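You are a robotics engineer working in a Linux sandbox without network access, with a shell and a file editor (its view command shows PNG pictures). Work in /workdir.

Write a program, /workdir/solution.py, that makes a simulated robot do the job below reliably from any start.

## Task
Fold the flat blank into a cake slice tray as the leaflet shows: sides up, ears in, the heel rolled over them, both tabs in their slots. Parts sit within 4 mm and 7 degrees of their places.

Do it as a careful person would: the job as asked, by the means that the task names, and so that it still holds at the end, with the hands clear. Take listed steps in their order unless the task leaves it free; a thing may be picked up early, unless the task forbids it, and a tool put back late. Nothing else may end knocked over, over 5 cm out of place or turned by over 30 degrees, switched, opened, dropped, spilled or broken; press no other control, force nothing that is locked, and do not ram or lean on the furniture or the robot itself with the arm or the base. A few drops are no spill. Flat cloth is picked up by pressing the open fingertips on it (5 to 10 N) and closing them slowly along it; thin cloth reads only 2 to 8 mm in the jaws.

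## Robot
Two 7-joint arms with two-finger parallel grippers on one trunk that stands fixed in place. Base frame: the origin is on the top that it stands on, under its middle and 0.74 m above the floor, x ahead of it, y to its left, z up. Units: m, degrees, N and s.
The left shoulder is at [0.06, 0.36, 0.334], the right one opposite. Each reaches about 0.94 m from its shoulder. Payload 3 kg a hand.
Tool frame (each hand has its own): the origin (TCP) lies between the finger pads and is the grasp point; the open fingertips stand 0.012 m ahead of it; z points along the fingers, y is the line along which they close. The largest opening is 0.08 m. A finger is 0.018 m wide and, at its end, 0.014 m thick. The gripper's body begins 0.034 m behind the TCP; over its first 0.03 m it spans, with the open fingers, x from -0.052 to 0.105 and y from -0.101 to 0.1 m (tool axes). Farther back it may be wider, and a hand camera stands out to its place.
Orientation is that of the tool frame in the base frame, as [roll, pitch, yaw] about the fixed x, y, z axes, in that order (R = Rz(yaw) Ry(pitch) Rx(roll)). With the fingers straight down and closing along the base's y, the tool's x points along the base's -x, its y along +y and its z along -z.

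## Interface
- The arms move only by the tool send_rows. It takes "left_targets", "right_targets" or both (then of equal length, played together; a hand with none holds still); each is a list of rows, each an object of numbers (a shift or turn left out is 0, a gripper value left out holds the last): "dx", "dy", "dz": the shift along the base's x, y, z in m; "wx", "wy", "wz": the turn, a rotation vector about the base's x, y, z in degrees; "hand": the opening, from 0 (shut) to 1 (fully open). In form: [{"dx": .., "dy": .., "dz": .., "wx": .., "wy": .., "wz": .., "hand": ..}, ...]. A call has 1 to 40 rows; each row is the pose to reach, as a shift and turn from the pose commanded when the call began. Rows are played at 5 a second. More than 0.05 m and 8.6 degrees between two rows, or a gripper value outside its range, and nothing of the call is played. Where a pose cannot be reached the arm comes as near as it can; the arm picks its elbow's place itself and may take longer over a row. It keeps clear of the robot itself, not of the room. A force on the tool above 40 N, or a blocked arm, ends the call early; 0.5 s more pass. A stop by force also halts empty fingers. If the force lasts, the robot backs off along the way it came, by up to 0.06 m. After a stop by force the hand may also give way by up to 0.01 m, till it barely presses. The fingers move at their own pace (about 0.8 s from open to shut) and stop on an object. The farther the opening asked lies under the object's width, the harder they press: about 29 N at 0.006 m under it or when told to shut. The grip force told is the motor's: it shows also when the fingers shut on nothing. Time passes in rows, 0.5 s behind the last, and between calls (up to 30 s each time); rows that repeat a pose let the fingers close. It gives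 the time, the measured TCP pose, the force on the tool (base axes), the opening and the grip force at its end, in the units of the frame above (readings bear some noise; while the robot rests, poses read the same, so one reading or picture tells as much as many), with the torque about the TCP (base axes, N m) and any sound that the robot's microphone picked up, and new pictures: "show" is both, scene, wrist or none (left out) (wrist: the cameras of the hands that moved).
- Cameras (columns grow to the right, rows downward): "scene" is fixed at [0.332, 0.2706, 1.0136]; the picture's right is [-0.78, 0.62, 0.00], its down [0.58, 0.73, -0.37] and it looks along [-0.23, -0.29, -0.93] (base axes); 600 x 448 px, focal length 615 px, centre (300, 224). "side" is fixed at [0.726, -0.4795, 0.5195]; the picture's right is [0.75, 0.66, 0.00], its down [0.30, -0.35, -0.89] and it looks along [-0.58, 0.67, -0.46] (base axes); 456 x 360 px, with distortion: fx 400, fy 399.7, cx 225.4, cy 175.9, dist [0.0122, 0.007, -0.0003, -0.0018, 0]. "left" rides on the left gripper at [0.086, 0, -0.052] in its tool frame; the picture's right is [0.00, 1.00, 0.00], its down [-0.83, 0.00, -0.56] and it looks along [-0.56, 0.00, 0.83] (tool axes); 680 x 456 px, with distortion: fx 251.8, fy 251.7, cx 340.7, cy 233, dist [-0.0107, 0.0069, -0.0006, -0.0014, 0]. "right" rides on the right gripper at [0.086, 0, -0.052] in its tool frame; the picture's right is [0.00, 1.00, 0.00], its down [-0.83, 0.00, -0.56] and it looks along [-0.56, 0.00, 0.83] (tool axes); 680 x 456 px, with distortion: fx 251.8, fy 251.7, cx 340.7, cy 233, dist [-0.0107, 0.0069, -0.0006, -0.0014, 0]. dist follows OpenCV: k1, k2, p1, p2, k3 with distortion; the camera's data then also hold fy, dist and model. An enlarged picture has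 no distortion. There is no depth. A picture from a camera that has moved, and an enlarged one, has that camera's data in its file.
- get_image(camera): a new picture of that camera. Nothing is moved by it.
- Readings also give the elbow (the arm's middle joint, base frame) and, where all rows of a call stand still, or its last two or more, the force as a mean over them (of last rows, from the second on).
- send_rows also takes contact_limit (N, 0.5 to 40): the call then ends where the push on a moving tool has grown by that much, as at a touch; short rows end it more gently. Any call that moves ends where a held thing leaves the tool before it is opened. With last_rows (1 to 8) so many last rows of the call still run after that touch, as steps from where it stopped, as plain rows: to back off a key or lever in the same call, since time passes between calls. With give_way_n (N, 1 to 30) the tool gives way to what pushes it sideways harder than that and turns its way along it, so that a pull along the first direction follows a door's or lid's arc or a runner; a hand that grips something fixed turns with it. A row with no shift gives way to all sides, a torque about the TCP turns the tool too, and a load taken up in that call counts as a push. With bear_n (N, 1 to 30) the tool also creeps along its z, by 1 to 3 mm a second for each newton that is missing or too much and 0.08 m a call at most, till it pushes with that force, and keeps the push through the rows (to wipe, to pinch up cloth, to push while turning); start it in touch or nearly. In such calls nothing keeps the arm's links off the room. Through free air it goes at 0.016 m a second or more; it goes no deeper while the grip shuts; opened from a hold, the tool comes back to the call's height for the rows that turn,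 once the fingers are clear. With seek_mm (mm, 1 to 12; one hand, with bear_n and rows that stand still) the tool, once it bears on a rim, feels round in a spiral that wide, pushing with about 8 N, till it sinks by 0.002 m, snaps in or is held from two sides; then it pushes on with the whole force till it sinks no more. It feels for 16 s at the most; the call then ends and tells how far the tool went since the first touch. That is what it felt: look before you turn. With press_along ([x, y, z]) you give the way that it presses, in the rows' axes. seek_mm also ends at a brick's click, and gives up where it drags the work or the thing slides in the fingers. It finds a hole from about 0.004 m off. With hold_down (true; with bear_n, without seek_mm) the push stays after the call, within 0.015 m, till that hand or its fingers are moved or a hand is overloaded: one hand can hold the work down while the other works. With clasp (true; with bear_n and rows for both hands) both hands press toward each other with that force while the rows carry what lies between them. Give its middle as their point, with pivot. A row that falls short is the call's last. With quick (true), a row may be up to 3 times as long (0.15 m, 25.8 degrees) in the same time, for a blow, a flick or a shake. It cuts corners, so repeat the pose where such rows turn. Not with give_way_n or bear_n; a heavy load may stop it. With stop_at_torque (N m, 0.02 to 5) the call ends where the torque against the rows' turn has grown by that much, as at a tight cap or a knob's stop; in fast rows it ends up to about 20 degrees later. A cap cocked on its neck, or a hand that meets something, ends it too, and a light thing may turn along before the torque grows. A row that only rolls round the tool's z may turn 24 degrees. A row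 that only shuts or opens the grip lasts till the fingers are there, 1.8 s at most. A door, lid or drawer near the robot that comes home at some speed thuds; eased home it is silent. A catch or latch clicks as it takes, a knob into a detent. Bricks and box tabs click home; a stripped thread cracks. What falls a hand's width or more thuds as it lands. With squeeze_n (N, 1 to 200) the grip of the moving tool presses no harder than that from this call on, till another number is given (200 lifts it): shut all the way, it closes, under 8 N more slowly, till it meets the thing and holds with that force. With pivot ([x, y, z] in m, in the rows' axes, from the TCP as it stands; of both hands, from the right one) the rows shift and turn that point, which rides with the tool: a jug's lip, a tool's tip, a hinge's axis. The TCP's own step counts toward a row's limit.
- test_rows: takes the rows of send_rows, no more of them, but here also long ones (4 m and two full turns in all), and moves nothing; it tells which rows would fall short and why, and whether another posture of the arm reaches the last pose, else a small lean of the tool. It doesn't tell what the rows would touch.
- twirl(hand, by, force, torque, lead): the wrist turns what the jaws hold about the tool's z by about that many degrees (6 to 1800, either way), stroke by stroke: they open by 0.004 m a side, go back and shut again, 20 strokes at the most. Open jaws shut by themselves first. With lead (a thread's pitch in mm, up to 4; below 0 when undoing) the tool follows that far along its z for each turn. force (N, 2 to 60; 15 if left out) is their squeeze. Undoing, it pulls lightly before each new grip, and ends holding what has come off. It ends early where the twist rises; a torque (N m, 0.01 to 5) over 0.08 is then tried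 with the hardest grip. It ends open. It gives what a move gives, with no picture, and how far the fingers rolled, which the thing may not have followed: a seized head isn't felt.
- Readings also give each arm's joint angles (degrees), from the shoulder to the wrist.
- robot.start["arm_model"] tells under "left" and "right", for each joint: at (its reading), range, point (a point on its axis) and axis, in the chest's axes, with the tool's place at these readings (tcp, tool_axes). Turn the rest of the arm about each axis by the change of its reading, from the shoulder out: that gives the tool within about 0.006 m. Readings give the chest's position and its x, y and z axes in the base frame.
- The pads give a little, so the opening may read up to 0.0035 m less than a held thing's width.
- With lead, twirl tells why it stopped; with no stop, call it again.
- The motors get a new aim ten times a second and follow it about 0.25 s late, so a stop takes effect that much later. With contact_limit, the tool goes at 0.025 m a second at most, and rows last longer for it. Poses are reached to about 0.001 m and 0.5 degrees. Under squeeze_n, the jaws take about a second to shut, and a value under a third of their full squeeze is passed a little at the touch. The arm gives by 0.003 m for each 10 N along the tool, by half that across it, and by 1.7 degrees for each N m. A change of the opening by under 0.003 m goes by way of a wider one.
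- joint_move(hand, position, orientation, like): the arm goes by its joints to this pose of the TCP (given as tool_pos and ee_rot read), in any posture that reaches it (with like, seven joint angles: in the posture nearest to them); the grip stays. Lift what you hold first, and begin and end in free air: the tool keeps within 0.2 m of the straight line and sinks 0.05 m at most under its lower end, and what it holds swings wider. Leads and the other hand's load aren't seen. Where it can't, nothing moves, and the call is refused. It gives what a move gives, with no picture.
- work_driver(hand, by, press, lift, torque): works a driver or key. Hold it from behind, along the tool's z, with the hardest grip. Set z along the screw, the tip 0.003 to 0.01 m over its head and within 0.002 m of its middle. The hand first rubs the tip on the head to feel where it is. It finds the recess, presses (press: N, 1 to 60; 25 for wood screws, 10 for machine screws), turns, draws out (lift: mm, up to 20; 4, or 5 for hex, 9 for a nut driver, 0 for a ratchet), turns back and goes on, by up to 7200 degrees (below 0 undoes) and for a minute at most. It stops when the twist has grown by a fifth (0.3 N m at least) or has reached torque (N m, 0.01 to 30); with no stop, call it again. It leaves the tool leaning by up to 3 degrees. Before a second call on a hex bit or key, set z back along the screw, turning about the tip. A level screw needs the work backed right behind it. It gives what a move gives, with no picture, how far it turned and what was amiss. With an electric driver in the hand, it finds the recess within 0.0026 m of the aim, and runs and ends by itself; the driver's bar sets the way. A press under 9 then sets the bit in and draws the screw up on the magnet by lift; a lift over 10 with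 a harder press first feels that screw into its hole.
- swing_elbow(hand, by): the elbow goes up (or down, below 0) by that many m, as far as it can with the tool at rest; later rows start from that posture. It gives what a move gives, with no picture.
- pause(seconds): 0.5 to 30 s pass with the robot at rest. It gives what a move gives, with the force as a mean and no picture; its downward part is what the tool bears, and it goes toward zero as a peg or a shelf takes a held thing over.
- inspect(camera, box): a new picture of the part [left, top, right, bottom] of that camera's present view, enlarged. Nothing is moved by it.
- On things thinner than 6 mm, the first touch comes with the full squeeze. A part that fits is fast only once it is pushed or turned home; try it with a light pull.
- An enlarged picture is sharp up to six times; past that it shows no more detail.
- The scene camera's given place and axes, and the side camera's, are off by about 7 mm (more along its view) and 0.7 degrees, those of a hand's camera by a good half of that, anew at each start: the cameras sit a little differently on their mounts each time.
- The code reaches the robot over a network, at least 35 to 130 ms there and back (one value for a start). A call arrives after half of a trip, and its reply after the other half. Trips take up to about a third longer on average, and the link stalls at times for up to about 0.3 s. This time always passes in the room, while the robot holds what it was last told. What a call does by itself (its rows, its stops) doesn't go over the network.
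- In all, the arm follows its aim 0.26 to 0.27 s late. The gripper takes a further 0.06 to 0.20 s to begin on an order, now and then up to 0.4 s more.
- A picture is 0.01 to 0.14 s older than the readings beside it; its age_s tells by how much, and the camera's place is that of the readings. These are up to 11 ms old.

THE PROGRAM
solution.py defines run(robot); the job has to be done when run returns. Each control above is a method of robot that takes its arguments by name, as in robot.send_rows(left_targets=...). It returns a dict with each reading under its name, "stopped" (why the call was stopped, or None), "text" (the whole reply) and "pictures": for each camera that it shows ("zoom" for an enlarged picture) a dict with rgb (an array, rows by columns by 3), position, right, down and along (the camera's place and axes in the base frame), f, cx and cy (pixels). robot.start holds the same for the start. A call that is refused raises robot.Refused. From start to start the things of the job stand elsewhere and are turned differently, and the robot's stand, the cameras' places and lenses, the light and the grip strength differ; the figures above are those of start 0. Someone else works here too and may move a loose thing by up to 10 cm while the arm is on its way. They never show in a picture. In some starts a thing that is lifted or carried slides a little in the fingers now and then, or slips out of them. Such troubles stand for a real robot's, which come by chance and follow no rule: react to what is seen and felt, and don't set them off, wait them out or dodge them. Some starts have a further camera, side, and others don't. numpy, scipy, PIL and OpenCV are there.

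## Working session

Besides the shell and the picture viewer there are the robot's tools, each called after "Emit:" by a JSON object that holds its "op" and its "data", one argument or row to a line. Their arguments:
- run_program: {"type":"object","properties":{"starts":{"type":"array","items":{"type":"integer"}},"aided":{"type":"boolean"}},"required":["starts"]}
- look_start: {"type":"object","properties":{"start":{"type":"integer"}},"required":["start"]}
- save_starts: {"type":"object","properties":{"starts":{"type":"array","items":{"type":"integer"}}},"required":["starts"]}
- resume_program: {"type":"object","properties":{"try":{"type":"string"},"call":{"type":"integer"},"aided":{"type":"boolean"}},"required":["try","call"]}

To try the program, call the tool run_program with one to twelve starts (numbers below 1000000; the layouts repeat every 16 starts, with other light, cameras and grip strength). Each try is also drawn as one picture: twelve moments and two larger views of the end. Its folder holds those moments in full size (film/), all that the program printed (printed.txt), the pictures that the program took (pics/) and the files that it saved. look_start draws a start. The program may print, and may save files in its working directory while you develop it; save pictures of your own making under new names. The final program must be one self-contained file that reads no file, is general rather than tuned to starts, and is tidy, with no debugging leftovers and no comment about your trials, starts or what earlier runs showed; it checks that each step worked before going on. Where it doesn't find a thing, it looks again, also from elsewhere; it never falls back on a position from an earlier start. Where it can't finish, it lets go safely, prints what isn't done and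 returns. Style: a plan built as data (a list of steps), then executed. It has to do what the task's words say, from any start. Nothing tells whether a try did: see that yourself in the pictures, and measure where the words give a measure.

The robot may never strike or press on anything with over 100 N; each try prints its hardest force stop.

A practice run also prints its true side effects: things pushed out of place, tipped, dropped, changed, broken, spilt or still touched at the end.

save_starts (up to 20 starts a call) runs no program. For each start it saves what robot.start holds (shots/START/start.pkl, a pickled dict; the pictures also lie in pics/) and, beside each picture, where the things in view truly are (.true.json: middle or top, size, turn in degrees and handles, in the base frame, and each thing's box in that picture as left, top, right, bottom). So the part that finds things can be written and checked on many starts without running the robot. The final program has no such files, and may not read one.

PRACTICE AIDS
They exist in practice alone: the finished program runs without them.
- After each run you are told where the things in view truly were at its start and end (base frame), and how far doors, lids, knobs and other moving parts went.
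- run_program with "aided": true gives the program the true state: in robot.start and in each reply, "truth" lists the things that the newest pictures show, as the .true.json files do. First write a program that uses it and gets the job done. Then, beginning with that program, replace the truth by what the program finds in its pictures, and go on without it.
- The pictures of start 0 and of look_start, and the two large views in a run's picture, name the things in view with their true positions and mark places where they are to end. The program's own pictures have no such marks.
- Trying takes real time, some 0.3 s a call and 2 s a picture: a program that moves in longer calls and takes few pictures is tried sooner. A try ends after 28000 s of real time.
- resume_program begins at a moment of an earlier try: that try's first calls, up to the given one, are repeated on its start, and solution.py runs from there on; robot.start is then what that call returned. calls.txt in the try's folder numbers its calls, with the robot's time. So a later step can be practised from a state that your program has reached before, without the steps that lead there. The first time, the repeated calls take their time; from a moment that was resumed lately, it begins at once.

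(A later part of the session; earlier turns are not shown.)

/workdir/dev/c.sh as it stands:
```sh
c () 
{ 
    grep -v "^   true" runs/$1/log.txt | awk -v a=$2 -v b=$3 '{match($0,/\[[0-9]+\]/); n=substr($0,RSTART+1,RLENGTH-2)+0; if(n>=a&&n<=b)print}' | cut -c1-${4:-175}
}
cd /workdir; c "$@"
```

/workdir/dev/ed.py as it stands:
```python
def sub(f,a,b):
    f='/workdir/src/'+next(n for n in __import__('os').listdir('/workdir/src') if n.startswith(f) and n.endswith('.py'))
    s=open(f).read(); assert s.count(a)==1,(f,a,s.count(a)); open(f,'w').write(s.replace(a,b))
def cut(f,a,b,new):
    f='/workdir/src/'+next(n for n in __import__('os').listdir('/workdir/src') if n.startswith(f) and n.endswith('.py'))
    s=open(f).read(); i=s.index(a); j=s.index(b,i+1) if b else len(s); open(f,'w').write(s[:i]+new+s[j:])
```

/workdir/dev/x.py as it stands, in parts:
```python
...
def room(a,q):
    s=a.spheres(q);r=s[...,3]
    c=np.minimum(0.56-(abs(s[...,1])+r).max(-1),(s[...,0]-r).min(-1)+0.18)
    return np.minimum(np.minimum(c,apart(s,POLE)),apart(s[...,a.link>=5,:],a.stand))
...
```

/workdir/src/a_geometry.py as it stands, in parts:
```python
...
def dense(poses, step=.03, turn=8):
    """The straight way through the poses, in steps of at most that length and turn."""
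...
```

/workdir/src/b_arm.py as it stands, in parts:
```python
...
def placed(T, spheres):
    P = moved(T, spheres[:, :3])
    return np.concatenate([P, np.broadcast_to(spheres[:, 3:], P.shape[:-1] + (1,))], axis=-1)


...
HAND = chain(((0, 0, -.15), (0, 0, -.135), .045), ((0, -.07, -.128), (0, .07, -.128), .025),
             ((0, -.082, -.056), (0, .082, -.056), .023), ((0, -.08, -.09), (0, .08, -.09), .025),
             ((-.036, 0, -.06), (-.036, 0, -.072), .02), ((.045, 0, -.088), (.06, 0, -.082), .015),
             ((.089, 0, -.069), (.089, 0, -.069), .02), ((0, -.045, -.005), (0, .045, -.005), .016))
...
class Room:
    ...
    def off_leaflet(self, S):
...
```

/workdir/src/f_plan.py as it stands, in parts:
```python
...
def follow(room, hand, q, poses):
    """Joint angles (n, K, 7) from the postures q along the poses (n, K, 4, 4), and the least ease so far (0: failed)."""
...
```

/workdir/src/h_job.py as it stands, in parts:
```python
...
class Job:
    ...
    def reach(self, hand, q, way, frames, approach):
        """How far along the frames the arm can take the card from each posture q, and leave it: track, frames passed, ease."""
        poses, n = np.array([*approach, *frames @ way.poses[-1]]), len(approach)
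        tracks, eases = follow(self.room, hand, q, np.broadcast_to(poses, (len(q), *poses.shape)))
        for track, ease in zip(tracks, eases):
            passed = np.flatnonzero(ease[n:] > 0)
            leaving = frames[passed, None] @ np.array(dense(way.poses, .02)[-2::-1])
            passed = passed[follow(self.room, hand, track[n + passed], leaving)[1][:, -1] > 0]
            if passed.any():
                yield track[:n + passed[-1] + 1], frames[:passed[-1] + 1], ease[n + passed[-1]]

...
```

```bash
cd /workdir && dev/c.sh 088_start309 226 262 190; echo; dev/c.sh 088_start318 245 266 190 | grep -v "join"; echo;  dev/c.sh 088_start322 338 350 190; echo; dev/c.sh 088_start338 388 396 190
```

```text
  [226] send r n6 p -65.5 83.1 40.9 F -0.1 0.4 0.5 g 80.0/0
  [227] send r n39 p -72.9 36.9 43.6 F -0.3 0.5 -0.2 g 80.0/0
  [228] send r n2 p -73.5 36.5 89.7 F 0.5 -0.9 -0.7 g 80.0/0
  [229] send r n2 p -59.7 -0.8 90.3 F -0.1 -0.1 0.3 g 80.0/0
[231] fit 0.2539 0.1294 72.3 moved [-0.609 -4.764] 2.1 folds [90 91 90 0 0 0 0] agree 0.54 66 stray 0.00 doubt 0.2 0.3 0.1 | err 0.6 0.7 0.3 true [89 92 86 0 0 1 0]
[231] fit 0.2540 0.1293 72.3 moved [-0.706 -4.885] 2.1 folds [90 91 17 0 0 0 0] agree 0.55 64 stray 0.00 doubt 0.2 0.3 0.1 | err 0.5 0.6 0.3 true [89 92 86 0 0 1 0]
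[231] fit 0.2541 0.1294 72.3 moved [-0.581 -4.905] 2.1 folds [90 92 31 0 0 0 0] agree 0.52 67 stray 0.00 doubt 0.2 0.3 0.1 | err 0.6 0.6 0.3 true [89 92 86 0 0 1 0]
[231] fit 0.2539 0.1294 72.3 moved [-0.609 -4.764] 2.1 folds [90 91 60 0 0 0 0] agree 0.54 66 stray 0.00 doubt 0.2 0.3 0.1 | err 0.6 0.7 0.3 true [89 92 86 0 0 1 0]
[231] fit 0.2539 0.1294 72.3 moved [-0.609 -4.764] 2.1 folds [90 91 90 0 0 0 0] agree 0.54 66 stray 0.00 doubt 0.2 0.3 0.1 | err 0.6 0.7 0.3 true [89 92 86 0 0 1 0]
== [231] turn the right ear in t 1217
[233] fit 0.2537 0.1291 72.3 moved [-0.33 0.094] 0.0 folds [90 92 90 0 0 0 0] agree 0.52 63 stray 0.00 doubt 0.2 0.3 0.1 | err 0.2 0.9 0.3 true [89 92 86 0 0 1 0]
  [234] send r n6 p -66.4 -82.3 40.4 F 0.1 -1.6 0.6 g 80.0/0
  [235] send r n39 p -72.1 -37.3 43.2 F 0.0 -0.1 -0.8 g 80.0/0
  [236] send r n2 p -72.6 -37.4 89.0 F -0.3 0.1 -0.1 g 80.0/0
  [237] send r n2 p -60.3 1.7 90.5 F 0.4 0.8 -0.2 g 80.0/0
[239] fit 0.2509 0.1298 71.3 moved [-0.18 2.946] -1.0 folds [90 92 90 90 0 0 0] agree 0.46 59 stray 0.00 doubt 0.2 0.3 0.2 | err 0.6 0.4 0.3 true [ 89 93 86 135 0 1 0]
[239] fit 0.2506 0.1291 71.2 moved [-0.952 3.011] -1.1 folds [90 92 90 0 0 0 0] agree 0.40 49 stray 0.06 doubt 0.3 0.4 0.2 | err -0.1 0.2 0.2 true [ 89 93 86 135 0 1 0]
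[239] fit 0.2507 0.1292 71.3 moved [-0.828 2.888] -1.1 folds [90 92 90 30 0 0 0] agree 0.36 49 stray 0.06 doubt 0.2 0.4 0.2 | err -0.0 0.2 0.3 true [ 89 93 86 135 0 1 0]
[239] fit 0.2508 0.1295 71.2 moved [-0.538 2.857] -1.1 folds [90 92 90 60 0 0 0] agree 0.37 51 stray 0.05 doubt 0.3 0.4 0.2 | err 0.3 0.1 0.2 true [ 89 93 86 135 0 1 0]
[239] fit 0.2509 0.1297 71.3 moved [-0.27 2.915] -1.0 folds [90 92 90 91 0 0 0] agree 0.45 60 stray 0.00 doubt 0.2 0.3 0.2 | err 0.6 0.3 0.3 true [ 89 93 86 135 0 1 0]
== [239] raise the heel wall t 1247
[241] leaflet [0.595 0.333] 0 score 0.49
[241] setup heel of 1: ease 11 merit 0 [0.251 0.13 ] 71 tip left -90 way 1 [[22, 20, -20, 157, -122, -8, 15], [-21, 44, 86, 143, -60, 53, -52]] t 1252
[241] setup heel of 30133: ease 11 merit -1 [0.251 0.13 ] 71 tip left -90 way 1 [[56, 12, -55, 152, -154, -23, 49], [-21, 44, 86, 143, -60, 53, -52]] t 1328
[241] setup heel of 1: ease 11 merit 0 [0.251 0.13 ] 71 tip left -90 way 1 [[22, 20, -20, 157, -122, -8, 15], [-21, 44, 86, 143, -60, 53, -52]] t 1328
  [242] join r n0 p -46.7 68.6 95.7 F -0.1 -0.3 0.7 g 80.0/0 q [62, 12, 14, 144, 3, 21, 32] dq 1
  [243] join r n0 p -66.9 42.2 75.1 F -0.9 -1.0 -0.1 g 80.0/0 q [33, 19, 37, 142, -17, 29, 6] dq 1
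  [244] join r n0 p -56.8 -6.1 103.8 F 0.9 -0.3 0.7 g 80.0/0 q [2, 25, 62, 139, -38, 38, -22] dq 1
  [245] join r n0 p -80.3 -0.1 139.5 F 0.2 0.1 0.5 g 80.0/0 q [-21, 42, 86, 143, -59, 52, -53] dq 1
[247] fit 0.2528 0.1295 71.2 moved [ 0.361 -1.977] -0.1 folds [90 90 91 90 0 0 0] agree 0.65 67 stray 0.00 doubt 0.2 0.4 0.2 | err 1.0 -1.8 0.2 true [ 89 92 86 130 0 1 0]
  [248] send l n1 p 164.7 1.9 16.8 F -0.0 0.1 0.0 g 16.0/10
  [249] send l n5 p 164.7 1.9 17.9 F -0.5 -0.4 0.1 g 43.7/1
  [250] send l n1 p 164.6 1.7 19.9 F -0.3 0.2 0.4 g 43.7/0
  [251] send l n1 p 164.4 1.8 16.9 F -0.4 1.1 -0.5 g 43.7/0
  [252] send l n1 p 165.8 1.9 14.0 F 0.0 0.0 -0.4 g 43.7/1
  [253] send l n1 p 165.6 1.8 10.9 F 0.5 0.1 0.1 g 43.9/0
  [254] send l n1 p 165.2 1.5 9.2 F -0.3 -0.2 5.6 g 43.9/1
  [255] send l n1 p 165.0 1.5 9.0 F 0.7 -0.1 11.1 g 43.9/0
  [256] send l n1 p 165.0 1.5 8.9 F -0.4 -0.4 16.2 g 43.9/1
[258] fit 0.2499 0.1239 70.9 moved [-6.313 0.978] -0.3 folds [64 65 91 90 0 0 0] agree 0.78 91 stray 0.00 doubt 0.2 0.3 0.1 | err 1.0 -1.3 -0.1 true [64 65 86 89 0 1 0]
  [259] send r n4 p -144.1 13.6 73.7 F -0.0 -0.2 -0.5 g 0.0/18
  [260] send r n3 p -140.8 10.9 7.6 F 0.2 -0.5 -0.3 g 0.0/19
  [261] send r n3 p -143.5 12.6 3.3 F -0.1 0.2 -0.2 g 0.0/18
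  [262] send r n1 p -143.5 12.0 1.6 F -0.7 0.1 0.1 g 0.0/18

  [245] send l n1 p 164.2 0.2 21.0 F 0.4 2.6 8.0 g 17.0/10
  [246] send l n1 p 164.8 -0.0 19.0 F 2.3 0.7 12.8 g 16.8/10
  [247] send l n1 p 165.1 -0.8 16.2 F 1.3 -0.3 10.1 g 16.2/10
  [248] send l n1 p 165.5 -1.0 14.6 F 2.9 0.1 13.7 g 16.1/9
  [249] send l n1 p 165.2 -1.0 14.3 F 3.5 0.4 23.0 g 15.6/10
[251] fit 0.1719 -0.0709 80.0 moved [-0.035 -0.756] 0.6 folds [93 91 0 0 0 0 0] agree 0.54 68 stray 0.00 doubt 0.2 0.3 0.1 | err 0.9 2.1 0.0 true [92 90 0 0 0 0 0]
  [252] send r n6 p -66.9 82.6 41.2 F -1.0 -0.4 -1.1 g 79.9/0
  [253] send r n39 p -72.0 37.1 43.7 F -0.1 0.1 0.0 g 79.9/0
  [254] send r n2 p -72.3 37.9 80.4 F 0.2 0.4 -0.4 g 79.9/0
  [255] send r n2 p -60.8 0.5 90.1 F 0.5 0.6 -0.2 g 79.9/0
[257] fit 0.1724 -0.0717 80.3 moved [-0.697 -0.665] 0.3 folds [93 90 90 0 0 0 0] agree 0.50 62 stray 0.00 doubt 0.2 0.3 0.1 | err 0.2 1.8 0.3 true [ 92 90 128 0 0 0 0]
[257] fit 0.1724 -0.0716 80.3 moved [-0.59 -0.608] 0.3 folds [93 91 18 0 0 0 0] agree 0.54 66 stray 0.00 doubt 0.2 0.3 0.1 | err 0.3 1.9 0.3 true [ 92 90 128 0 0 0 0]
[257] fit 0.1724 -0.0717 80.3 moved [-0.69 -0.673] 0.3 folds [93 90 31 0 0 0 0] agree 0.50 63 stray 0.00 doubt 0.2 0.3 0.1 | err 0.2 1.8 0.3 true [ 92 90 128 0 0 0 0]
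[257] fit 0.1724 -0.0717 80.3 moved [-0.697 -0.665] 0.3 folds [93 90 60 0 0 0 0] agree 0.50 62 stray 0.00 doubt 0.2 0.3 0.1 | err 0.2 1.8 0.3 true [ 92 90 128 0 0 0 0]
[257] fit 0.1724 -0.0717 80.3 moved [-0.697 -0.665] 0.3 folds [93 90 90 0 0 0 0] agree 0.50 62 stray 0.00 doubt 0.2 0.3 0.1 | err 0.2 1.8 0.3 true [ 92 90 128 0 0 0 0]
== [257] turn the right ear in t 1190
[259] fit 0.1727 -0.0718 80.3 moved [-0.02 -0.276] 0.1 folds [94 90 90 0 0 0 0] agree 0.52 63 stray 0.00 doubt 0.2 0.3 0.1 | err 1.1 1.8 0.3 true [ 92 90 127 0 0 0 0]
  [260] send r n6 p -64.1 -82.5 41.6 F -0.7 0.1 1.4 g 79.9/0
  [261] send r n39 p -73.3 -38.1 41.6 F 0.2 -0.5 0.7 g 79.9/0
  [262] send r n2 p -74.3 -38.7 89.4 F 0.6 1.2 -0.1 g 79.9/0
  [263] send r n2 p -60.8 0.9 90.2 F -0.4 0.3 -0.5 g 79.9/0
[265] fit 0.1715 -0.0720 79.8 moved [-0.407 1.165] -0.5 folds [94 90 90 90 0 0 0] agree 0.50 69 stray 0.00 doubt 0.2 0.3 0.1 | err 0.9 1.2 -0.2 true [ 92 90 121 88 0 0 0]
[265] fit 0.1714 -0.0722 79.8 moved [-0.585 1.207] -0.5 folds [94 90 90 0 0 0 0] agree 0.43 60 stray 0.09 doubt 0.2 0.4 0.1 | err 0.7 1.2 -0.2 true [ 92 90 121 88 0 0 0]
[265] fit 0.1714 -0.0721 79.8 moved [-0.55 1.25] -0.5 folds [94 90 90 30 0 0 0] agree 0.43 61 stray 0.06 doubt 0.2 0.4 0.1 | err 0.8 1.3 -0.2 true [ 92 90 121 88 0 0 0]
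[265] fit 0.1714 -0.0721 79.8 moved [-0.48 1.212] -0.5 folds [94 91 90 61 0 0 0] agree 0.44 64 stray 0.04 doubt 0.2 0.4 0.1 | err 0.8 1.2 -0.2 true [ 92 90 121 88 0 0 0]
[265] fit 0.1715 -0.0720 79.8 moved [-0.411 1.164] -0.5 folds [94 90 90 90 0 0 0] agree 0.50 69 stray 0.00 doubt 0.2 0.3 0.1 | err 0.9 1.2 -0.2 true [ 92 90 121 88 0 0 0]
== [265] raise the heel wall t 1218

  [338] send r n1 p -59.4 10.4 3.9 F 0.4 0.5 0.2 g 79.7/0
  [339] send r n1 p -59.8 9.9 3.6 F 0.1 1.1 4.4 g 79.9/0
  [340] send r n1 p -60.0 9.9 3.5 F 2.6 1.7 7.2 g 80.0/0
  [341] send r n1 p -60.1 9.9 3.5 F 2.5 1.1 7.6 g 80.0/0
  [342] send r n40 p 67.7 -20.3 3.4 F -5.4 0.4 12.4 g 79.7/0
  [343] send r n31 p 190.7 -8.0 3.1 F -3.9 -1.2 11.8 g 80.2/0
  [344] send r n1 p -58.0 9.7 3.7 F 1.1 -0.8 -0.7 g 80.2/0
  [345] send r n2 p -57.6 9.4 52.1 F 0.8 -0.1 -0.7 g 80.2/0
[346] fit 0.1866 -0.1462 -84.5 moved [-27.041 -4.038] -4.6 folds [57 48 90 83 0 0 0] agree 0.23 42 stray 0.14 doubt 0.5 0.8 0.5 | err 1.5 2.9 0.5 true [57 57 84 87 0 0 0]
[346] fit 0.1866 -0.1462 -84.5 moved [-27.041 -4.038] -4.6 folds [57 48 90 83 0 0 0] agree 0.23 42 stray 0.14 doubt 0.5 0.8 0.5 | err 1.5 2.9 0.5 true [57 57 84 87 0 0 0]
[346] find_card [  0.185  -0.144 -83.868] score 0.25
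[346] fit 0.1856 -0.1440 -85.2 moved [0.47 0.304] -1.3 folds [57 44 90 86 0 0 0] agree 0.40 62 stray 0.02 doubt 0.2 0.3 0.2 | err -0.7 1.0 -0.2 true [57 57 84 87 0 0 0]
[346] setup heel of 1: None t 1514
[346] leg left way 5/9 steps 9/9 to [ 0.23  -0.252] -70 q [43, 19, 28, 142, -47, 26, -62]
  [347] join r n0 p -53.7 16.3 71.0 F 0.4 0.7 -0.4 g 80.2/0 q [45, 0, 6, 169, -79, 6, -54] dq 0
  [348] join r n0 p -94.4 183.0 291.5 F 1.1 -0.1 -0.6 g 80.2/0 q [40, -26, 10, 158, -40, 26, -28] dq 0
  [349] join r n0 p 82.9 262.2 405.0 F 0.8 0.2 -0.9 g 80.2/0 q [22, -35, 7, 146, -23, 54, -19] dq 0
  [350] join r n0 p 233.2 195.9 457.7 F 0.5 -1.2 -0.4 g 80.2/0 q [0, -40, 0, 135, 0, 85, 0] dq 0

  [388] send r n1 p 171.2 -1.4 16.4 F 0.5 0.8 0.9 g 15.7/1
  [389] send r n1 p 171.5 -1.6 14.3 F 0.2 1.0 8.2 g 15.6/1
  [390] send r n1 p 171.4 -1.8 14.1 F 1.4 0.3 16.5 g 15.5/1
  [391] send r n1 p 171.4 -2.0 14.1 F 2.6 2.5 20.4 g 15.5/0
[393] fit 0.2108 -0.2428 -63.3 moved [-0.902 0.254] -0.3 folds [ 89 89 106 106 64 76 19] agree 0.50 66 stray 0.04 doubt 0.3 0.4 0.2 | err -0.9 0.6 0.7 true [ 89 87 105 104 63 85 16]
[393] fit 0.2109 -0.2439 -63.3 moved [ 0.128 -0.105] -0.3 folds [ 89 90 106 106 10 0 0] agree 0.37 46 stray 0.29 doubt 0.4 1.4 0.2 | err 0.2 0.3 0.7 true [ 89 87 105 104 63 85 16]
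[393] fit 0.2109 -0.2439 -63.3 moved [ 0.128 -0.105] -0.3 folds [ 89 90 106 106 10 14 6] agree 0.37 46 stray 0.22 doubt 0.4 1.4 0.2 | err 0.2 0.3 0.7 true [ 89 87 105 104 63 85 16]
[393] fit 0.2111 -0.2443 -63.4 moved [ 0.58 -0.146] -0.5 folds [ 88 90 106 106 16 29 6] agree 0.40 48 stray 0.20 doubt 0.3 1.3 0.2 | err 0.6 -0.0 0.6 true [ 89 87 105 104 63 85 16]
[393] fit 0.2110 -0.2444 -63.4 moved [ 0.595 -0.217] -0.4 folds [ 88 90 106 106 15 40 -2] agree 0.40 51 stray 0.20 doubt 0.3 1.3 0.2 | err 0.6 -0.0 0.6 true [ 89 87 105 104 63 85 16]
[393] fit 0.2111 -0.2450 -63.4 moved [ 1.214 -0.42 ] -0.4 folds [ 89 90 106 106 38 43 8] agree 0.37 47 stray 0.26 doubt 0.3 0.9 0.2 | err 1.3 -0.2 0.6 true [ 89 87 105 104 63 85 16]
[393] fit 0.2109 -0.2434 -63.4 moved [-0.328 0.144] -0.4 folds [ 89 90 106 106 62 50 8] agree 0.42 50 stray 0.02 doubt 0.3 0.6 0.2 | err -0.3 0.3 0.6 true [ 89 87 105 104 63 85 16]
[393] fit 0.2111 -0.2445 -63.4 moved [ 0.789 -0.225] -0.5 folds [ 88 90 106 106 52 61 26] agree 0.38 46 stray 0.22 doubt 0.3 0.9 0.2 | err 0.8 -0.1 0.6 true [ 89 87 105 104 63 85 16]
[393] fit 0.2111 -0.2440 -63.4 moved [ 0.249 -0.009] -0.5 folds [ 88 90 106 106 46 50 58] agree 0.38 46 stray 0.22 doubt 0.3 0.9 0.2 | err 0.3 0.1 0.6 true [ 89 87 105 104 63 85 16]
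[393] fit 0.2107 -0.2431 -63.2 moved [-0.701 0.113] -0.3 folds [ 89 89 106 106 18 55 40] agree 0.37 47 stray 0.24 doubt 0.4 1.5 0.2 | err -0.7 0.5 0.8 true [ 89 87 105 104 63 85 16]
[393] fit 0.2105 -0.2427 -63.1 moved [-1.095 0.067] -0.1 folds [ 89 89 106 106 90 90 90] agree 0.36 43 stray 0.03 doubt 0.4 1.6 0.2 | err -1.1 0.6 0.9 true [ 89 87 105 104 63 85 16]
== [393] roll the heel over the ears t 1698
  [394] send l n1 p -10.4 0.2 57.0 F 0.4 -0.5 0.8 g 70.1/0
  [395] send l n21 p 6.5 0.5 31.9 F 3.2 0.4 1.0 g 16.5/1
== [395] press the tabs into their slots t 1710
  [396] send l n1 p 4.7 0.5 32.3 F 9.7 -0.3 -0.8 g 17.6/5
```

```bash
cd /workdir && for s in "311 112 128" "317 146 160"; do set -- $s; echo == $1; grep "leaflet \[" runs/088_start$1/log.txt; dev/c.sh 088_start$1 $2 $3 190 | grep -v join; done
```

```text
== 311
[4] leaflet [ 0.419 -0.137] 3 score 0.99
[24] leaflet [ 0.424 -0.142] 1 score 0.81
[26] leaflet [ 0.419 -0.126] 3 score 0.71
[77] leaflet [ 0.419 -0.126] 1 score 0.71
[115] leaflet [ 0.419 -0.137] 3 score 0.74
[204] leaflet [ 0.424 -0.142] 3 score 0.69
[113] fit 0.2880 0.2078 -109.6 moved [1.954 0.351] -0.2 folds [58 57 0 0 0 0 0] agree 1.20 136 stray 0.00 doubt 0.2 0.2 0.1 | err 0.4 0.8 0.4 true [59 58 0 0 0 0 0]
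[113] fit 0.2881 0.2078 -109.7 moved [1.873 0.352] -0.3 folds [58 9 0 0 0 0 0] agree 0.93 109 stray 0.06 doubt 0.2 0.3 0.1 | err 0.3 0.8 0.3 true [59 58 0 0 0 0 0]
[113] fit 0.2880 0.2079 -109.7 moved [1.849 0.301] -0.3 folds [58 41 0 0 0 0 0] agree 0.97 111 stray 0.04 doubt 0.2 0.3 0.1 | err 0.3 0.7 0.3 true [59 58 0 0 0 0 0]
[113] fit 0.2880 0.2079 -109.7 moved [1.828 0.284] -0.3 folds [58 48 0 0 0 0 0] agree 0.99 113 stray 0.05 doubt 0.2 0.2 0.1 | err 0.3 0.7 0.3 true [59 58 0 0 0 0 0]
[113] fit 0.2880 0.2078 -109.6 moved [1.954 0.351] -0.2 folds [58 57 0 0 0 0 0] agree 1.20 136 stray 0.00 doubt 0.2 0.2 0.1 | err 0.4 0.8 0.4 true [59 58 0 0 0 0 0]
== [113] turn the left ear in t 910
[115] leaflet [ 0.419 -0.137] 3 score 0.74
[115] setup ears of 1: None t 915
[115] setup ears of 30133: ease 20 merit 10 [0.321 0.077] 50 tip left -90 way 1 [[-10, 6, 27, 154, -8, 20, -106], [32, 11, 27, 147, -13, 24, -70]] t 1147
[115] setup ears of 1: None t 1148
[115] leg right way 0/9 steps 12/16 to [0.263 0.204] -55 q [38, 6, 27, 154, -8, 21, 3]
  [116] send l n3 p -13.2 17.6 89.1 F 0.7 -0.1 -0.5 g 79.8/0
[121] fit 0.2883 0.2095 -109.5 moved [-1.695 -0.368] 0.1 folds [58 57 0 0 0 0 0] agree 0.76 64 stray 0.00 doubt 0.3 0.4 0.1 | err -1.3 0.6 0.5 true [59 58 0 0 0 0 0]
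  [122] send r n7 p 200.9 0.2 20.4 F 0.4 0.4 1.1 g 79.5/0
  [123] send r n5 p 163.3 -0.0 19.4 F 0.6 0.1 -0.1 g 79.5/0
  [124] send r n5 p 163.3 -0.2 19.1 F 0.2 0.5 0.4 g 18.9/9
  [125] send r n22 p 109.1 111.0 19.0 F -0.4 -0.1 0.7 g 18.3/10
[125] setup ears of 1: None t 1200
[125] leg right way 2/9 steps 9/16 to [0.261 0.178] -15 q [49, 38, 25, 112, -14, 27, -44]
  [126] send r n5 p 163.4 -0.0 18.9 F 0.3 0.1 0.5 g 80.2/0
[127] LEAFLET MOVED [0.514, -0.135, 0.133] [0.518, -0.143, 0.133] -88.0
  [127] send r n2 p 197.6 -0.2 20.1 F -0.3 -0.9 1.2 g 80.1/0
  [128] send r n3 p 197.2 -1.6 89.4 F -0.5 0.2 -0.8 g 80.2/0
== 317
[3] leaflet [ 0.397 -0.115] 0 score 0.94
[24] leaflet [ 0.392 -0.115] 0 score 0.88
[26] leaflet [ 0.392 -0.121] 1 score 0.74
[99] leaflet [ 0.392 -0.126] 1 score 0.70
[146] leaflet [ 0.392 -0.11 ] 3 score 0.79
[232] leaflet [ 0.397 -0.126] 0 score 0.62
[254] leaflet [ 0.392 -0.115] 0 score 0.60
[146] leaflet [ 0.392 -0.11 ] 3 score 0.79
[146] setup ears of 1: None t 897
[146] setup ears of 30133: ease 18 merit 7 [0.301 0.077] 50 tip left -90 way 1 [[-9, 4, 28, 158, -5, 19, -107], [34, 10, 27, 149, -12, 23, -69]] t 1100
[146] setup ears of 1: None t 1101
[146] leg right way 0/9 steps 13/16 to [0.221 0.183] -50 q [37, 7, 27, 153, -9, 21, 2]
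  [147] send l n3 p -7.9 18.1 91.3 F 0.9 0.1 0.4 g 80.1/0
[153] fit 0.2902 0.2093 -109.4 moved [1.132 0.096] -0.1 folds [58 58 0 0 0 0 0] agree 0.70 63 stray 0.00 doubt 0.3 0.4 0.1 | err 0.2 0.3 -0.4 true [58 58 0 0 0 0 0]
  [154] send r n6 p 199.3 0.8 18.0 F 0.7 0.1 0.6 g 79.6/0
  [155] send r n5 p 165.4 -1.0 20.8 F -0.5 0.7 0.7 g 79.6/0
  [156] send r n5 p 165.0 -1.0 21.0 F 0.7 -1.3 0.3 g 16.9/10
  [157] send r n24 p 133.4 83.9 21.2 F 0.5 0.5 -0.3 g 16.8/10
[157] setup ears of 1: None t 1170
[157] leg right way 2/9 steps 10/16 to [0.21  0.163] -5 q [39, 38, 36, 119, -29, 27, -36]
  [158] send r n5 p 165.1 -0.5 21.4 F -0.4 -0.7 -0.4 g 80.1/0
[159] LEAFLET MOVED [0.484, -0.117, 0.133] [0.489, -0.119, 0.133] -90.0
  [159] send r n2 p 199.4 0.3 22.1 F 0.2 0.1 -0.5 g 80.1/0
  [160] send r n3 p 200.5 -0.7 87.8 F -0.7 0.2 0.9 g 80.1/0
```

```bash
cd /workdir && python3 - <<'E'
import sys; sys.path.insert(0,'dev')
from ed import *
sub('h', """        tracks, eases = follow(self.room, hand, q, np.broadcast_to(poses, (len(q), *poses.shape)))
        for track, ease in zip(tracks, eases):
            passed = np.flatnonzero(ease[n:] > 0)
            leaving = frames[passed, None] @ np.array(dense(way.poses, .02)[-2::-1])
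            passed = passed[follow(self.room, hand, track[n + passed], leaving)[1][:, -1] > 0]
""", """        leaving = frames[:, None] @ np.array(dense(way.poses, .02)[-2::-1])
        roomy = self.room.off_leaflet(placed(leaving, HAND)).min(axis=1) > .008
        for track, ease in zip(*follow(self.room, hand, q, np.broadcast_to(poses, (len(q), *poses.shape)))):
            passed = np.flatnonzero(roomy & (ease[n:] > 0))
            passed = passed[follow(self.room, hand, track[n + passed], leaving[passed])[1][:, -1] > 0]
""")
E
ls shots | tr '\n' ' '; (python3 dev/sim.py 2 0 1 3 4 5 6 7 > /tmp/s1.txt 2>&1 &  python3 dev/sim.py 8 9 10 11 12 13 14 15 > /tmp/s2.txt 2>&1; wait); cat /tmp/s1.txt /tmp/s2.txt | cut -c1-220
```

```text
0 1 10 100 101 102 103 104 105 106 107 108 109 11 110 111 112 113 114 115 116 117 118 119 12 120 121 122 123 124 125 126 127 128 129 13 130 131 132 133 134 135 136 137 138 139 14 15 18 2 20 3 30 34 4 46 5 6 7 8 9 
Still running in the background as job /tmp/bash_jobs.1000/2239acf248d8 (pid 16516).
```

```bash
cd /workdir; cat /tmp/s1.txt | tail -80; echo ------; cat /tmp/s2.txt | tail -80; cat /tmp/bash_jobs.1000/2239acf248d8/rc 2>/dev/null; ps aux | grep sim.py | head
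```

```text
2 L ease 11 merit -4 [ 0.053 -0.151 27.757] left 90 | l15:6/6 l18:2/2 t 21
2 R ease 20 merit 12 [   0.291    0.309 -109.399] right 90 | r9:7/16 r9:4/16 l1:9/16 l9:16/16 r9:8/16 r9:11/11 r2:2/2 t 21
2 ears ease 9 merit -5 [  0.175   0.07  -80.971] right 90 | r5:12/16 r6:5/9 r2:6/6 t 15
2 heel ease 8 merit -4 [  0.224  -0.276 -61.874] right 90 | SCOUT r5:15/16 l6:8/8 t 23
0 L ease 18 merit 10 [  0.21    0.168 -69.392] right 90 | r8:7/7 t 45
0 R ease 18 merit 12 [  0.21    0.168 -69.392] right 90 |  t 0
0 ears ease 8 merit -9 [  0.23    0.088 -70.002] right 90 | r0:6/6 t 17
0 heel ease 10 merit -3 [ 0.23   0.131 70.001] left -90 |  t 18
1 L ease 20 merit 13 [  0.277  -0.264 116.407] left -90 | l9:14/14 t 31
1 R ease 20 merit 15 [  0.277  -0.264 116.407] left -90 |  t 0
1 ears ease 10 merit 0 [  0.255  -0.09  -80.003] right -90 | l2:9/16 l2:9/16 l2:9/16 l1:10/16 l1:9/11 l1:6/6 l1:3/3 l4:2/2 l0:2/2 t 28
1 heel ease 10 merit -7 [  0.255  -0.09  -80.003] right 90 |  t 27
3 L ease 20 merit 13 [  0.271  -0.227 112.643] left -90 | l8:13/13 l8:4/4 l8:2/2 t 61
3 R ease 20 merit 15 [  0.271  -0.227 112.643] left -90 |  t 0
3 ears ease 11 merit 0 [ 0.225 -0.086 60.005] left -90 | l0:13/13 t 36
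3 heel ease 11 merit -2 [  0.25   -0.132 -69.994] right 90 | l2:9/16 l2:10/16 l2:10/14 l2:7/7 l0:3/3 t 44
4 L ease 17 merit 8 [ 0.245 -0.249 98.711] left -90 | l16:11/16 l9:11/11 l9:2/2 l9:2/2 t 62
4 R ease 13 merit 8 [ 0.245 -0.249 98.711] left -90 |  t 0
4 ears ease 10 merit -1 [ 0.205 -0.066 60.004] left -90 | l0:14/14 t 30
4 heel ease 13 merit 1 [ 0.301  0.077 49.997] left -90 | l2:13/13 r0:2/2 t 41
5 L ease 20 merit 12 [   0.297    0.225 -132.969] right 90 | l8:16/16 r10:16/16 r10:8/8 r10:2/2 t 59
5 R ease 20 merit 15 [   0.297    0.225 -132.969] right 90 |  t 0
5 ears ease 11 merit 0 [ 0.255  0.09  80.002] left 90 | r2:10/16 r2:9/16 r1:10/16 r1:10/11 r1:3/3 r4:2/2 r0:2/2 t 30
5 heel ease 11 merit -7 [ 0.255  0.09  80.002] left -90 |  t 29
------
8 L ease 18 merit 10 [ 0.255 -0.188 84.754] left -90 | l8:12/12 t 59
8 R ease 20 merit 15 [ 0.255 -0.188 84.754] left -90 |  t 0
8 ears ease 11 merit -7 [ 0.245 -0.106 60.002] left -90 | l0:7/7 t 30
8 heel ease 11 merit -2 [  0.255  -0.09  -80.   ] right 90 |  t 27
9 L ease 20 merit 10 [  0.249  -0.251 102.149] left -90 | l9:10/10 l18:3/3 t 70
9 R ease 15 merit 10 [  0.249  -0.251 102.149] left -90 |  t 0
9 ears ease 20 merit 7 [ 0.301  0.097 50.   ] left -90 | l0:16/16 t 41
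9 heel ease 20 merit 10 [ 0.301  0.097 50.   ] left -90 |  t 0
10 L ease 20 merit 13 [  0.225   0.146 -60.857] right 90 | r8:3/3 t 57
10 R ease 18 merit 13 [  0.225   0.146 -60.857] right 90 |  t 0
10 ears ease 11 merit 0 [  0.245   0.106 -60.001] right 90 | r0:5/5 t 28
10 heel ease 11 merit -2 [ 0.25   0.132 69.992] left -90 |  t 28
11 L ease 20 merit 10 [  0.246  -0.249 100.93 ] left -90 | l16:9/16 l9:14/14 l9:2/2 l9:2/2 t 58
11 R ease 15 merit 10 [  0.246  -0.249 100.93 ] left -90 |  t 0
11 ears ease 10 merit -1 [ 0.205 -0.066 60.004] left -90 | l0:14/14 t 26
11 heel ease 11 merit -2 [ 0.3    0.07  89.991] left 90 | r0:10/10 t 31
12 L ease 20 merit 12 [  0.271  -0.229 108.167] left -90 | l16:9/16 l8:14/14 l8:3/3 t 98
12 R ease 20 merit 15 [  0.271  -0.229 108.167] left -90 |  t 0
12 ears ease 11 merit -0 [ 0.245 -0.106 60.005] left -90 | l0:12/12 t 49
12 heel ease 10 merit -1 [ 0.34 -0.09 90.  ] left 90 |  t 59
agent    16658  0.0  0.0   4320  2660 ?        S    09:37   0:00 grep sim.py
```

```bash
cd /workdir; mkdir -p /tmp/k88 && tar xzf dev/keep/src_088.tgz -C /tmp/k88 && diff -r /tmp/k88/src src; wc -l src/*.py solution.py; cat dev/build.sh
```

```text
diff -r /tmp/k88/src/h_job.py src/h_job.py
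254,258c254,258
<         tracks, eases = follow(self.room, hand, q, np.broadcast_to(poses, (len(q), *poses.shape)))
<         for track, ease in zip(tracks, eases):
<             passed = np.flatnonzero(ease[n:] > 0)
<             leaving = frames[passed, None] @ np.array(dense(way.poses, .02)[-2::-1])
<             passed = passed[follow(self.room, hand, track[n + passed], leaving)[1][:, -1] > 0]
---
>         leaving = frames[:, None] @ np.array(dense(way.poses, .02)[-2::-1])
>         roomy = self.room.off_leaflet(placed(leaving, HAND)).min(axis=1) > .008
>         for track, ease in zip(*follow(self.room, hand, q, np.broadcast_to(poses, (len(q), *poses.shape)))):
>             passed = np.flatnonzero(roomy & (ease[n:] > 0))
>             passed = passed[follow(self.room, hand, track[n + passed], leaving[passed])[1][:, -1] > 0]
   103 src/a_geometry.py
   193 src/b_arm.py
    88 src/c_card.py
   195 src/d_vision.py
   119 src/e_hands.py
   218 src/f_plan.py
   163 src/g_rig.py
   619 src/h_job.py
  1698 solution.py
  3396 total
#!/bin/bash
cd /workdir; cat src/[a-h]_*.py "$@" > solution.py; python3 -m py_compile solution.py
```

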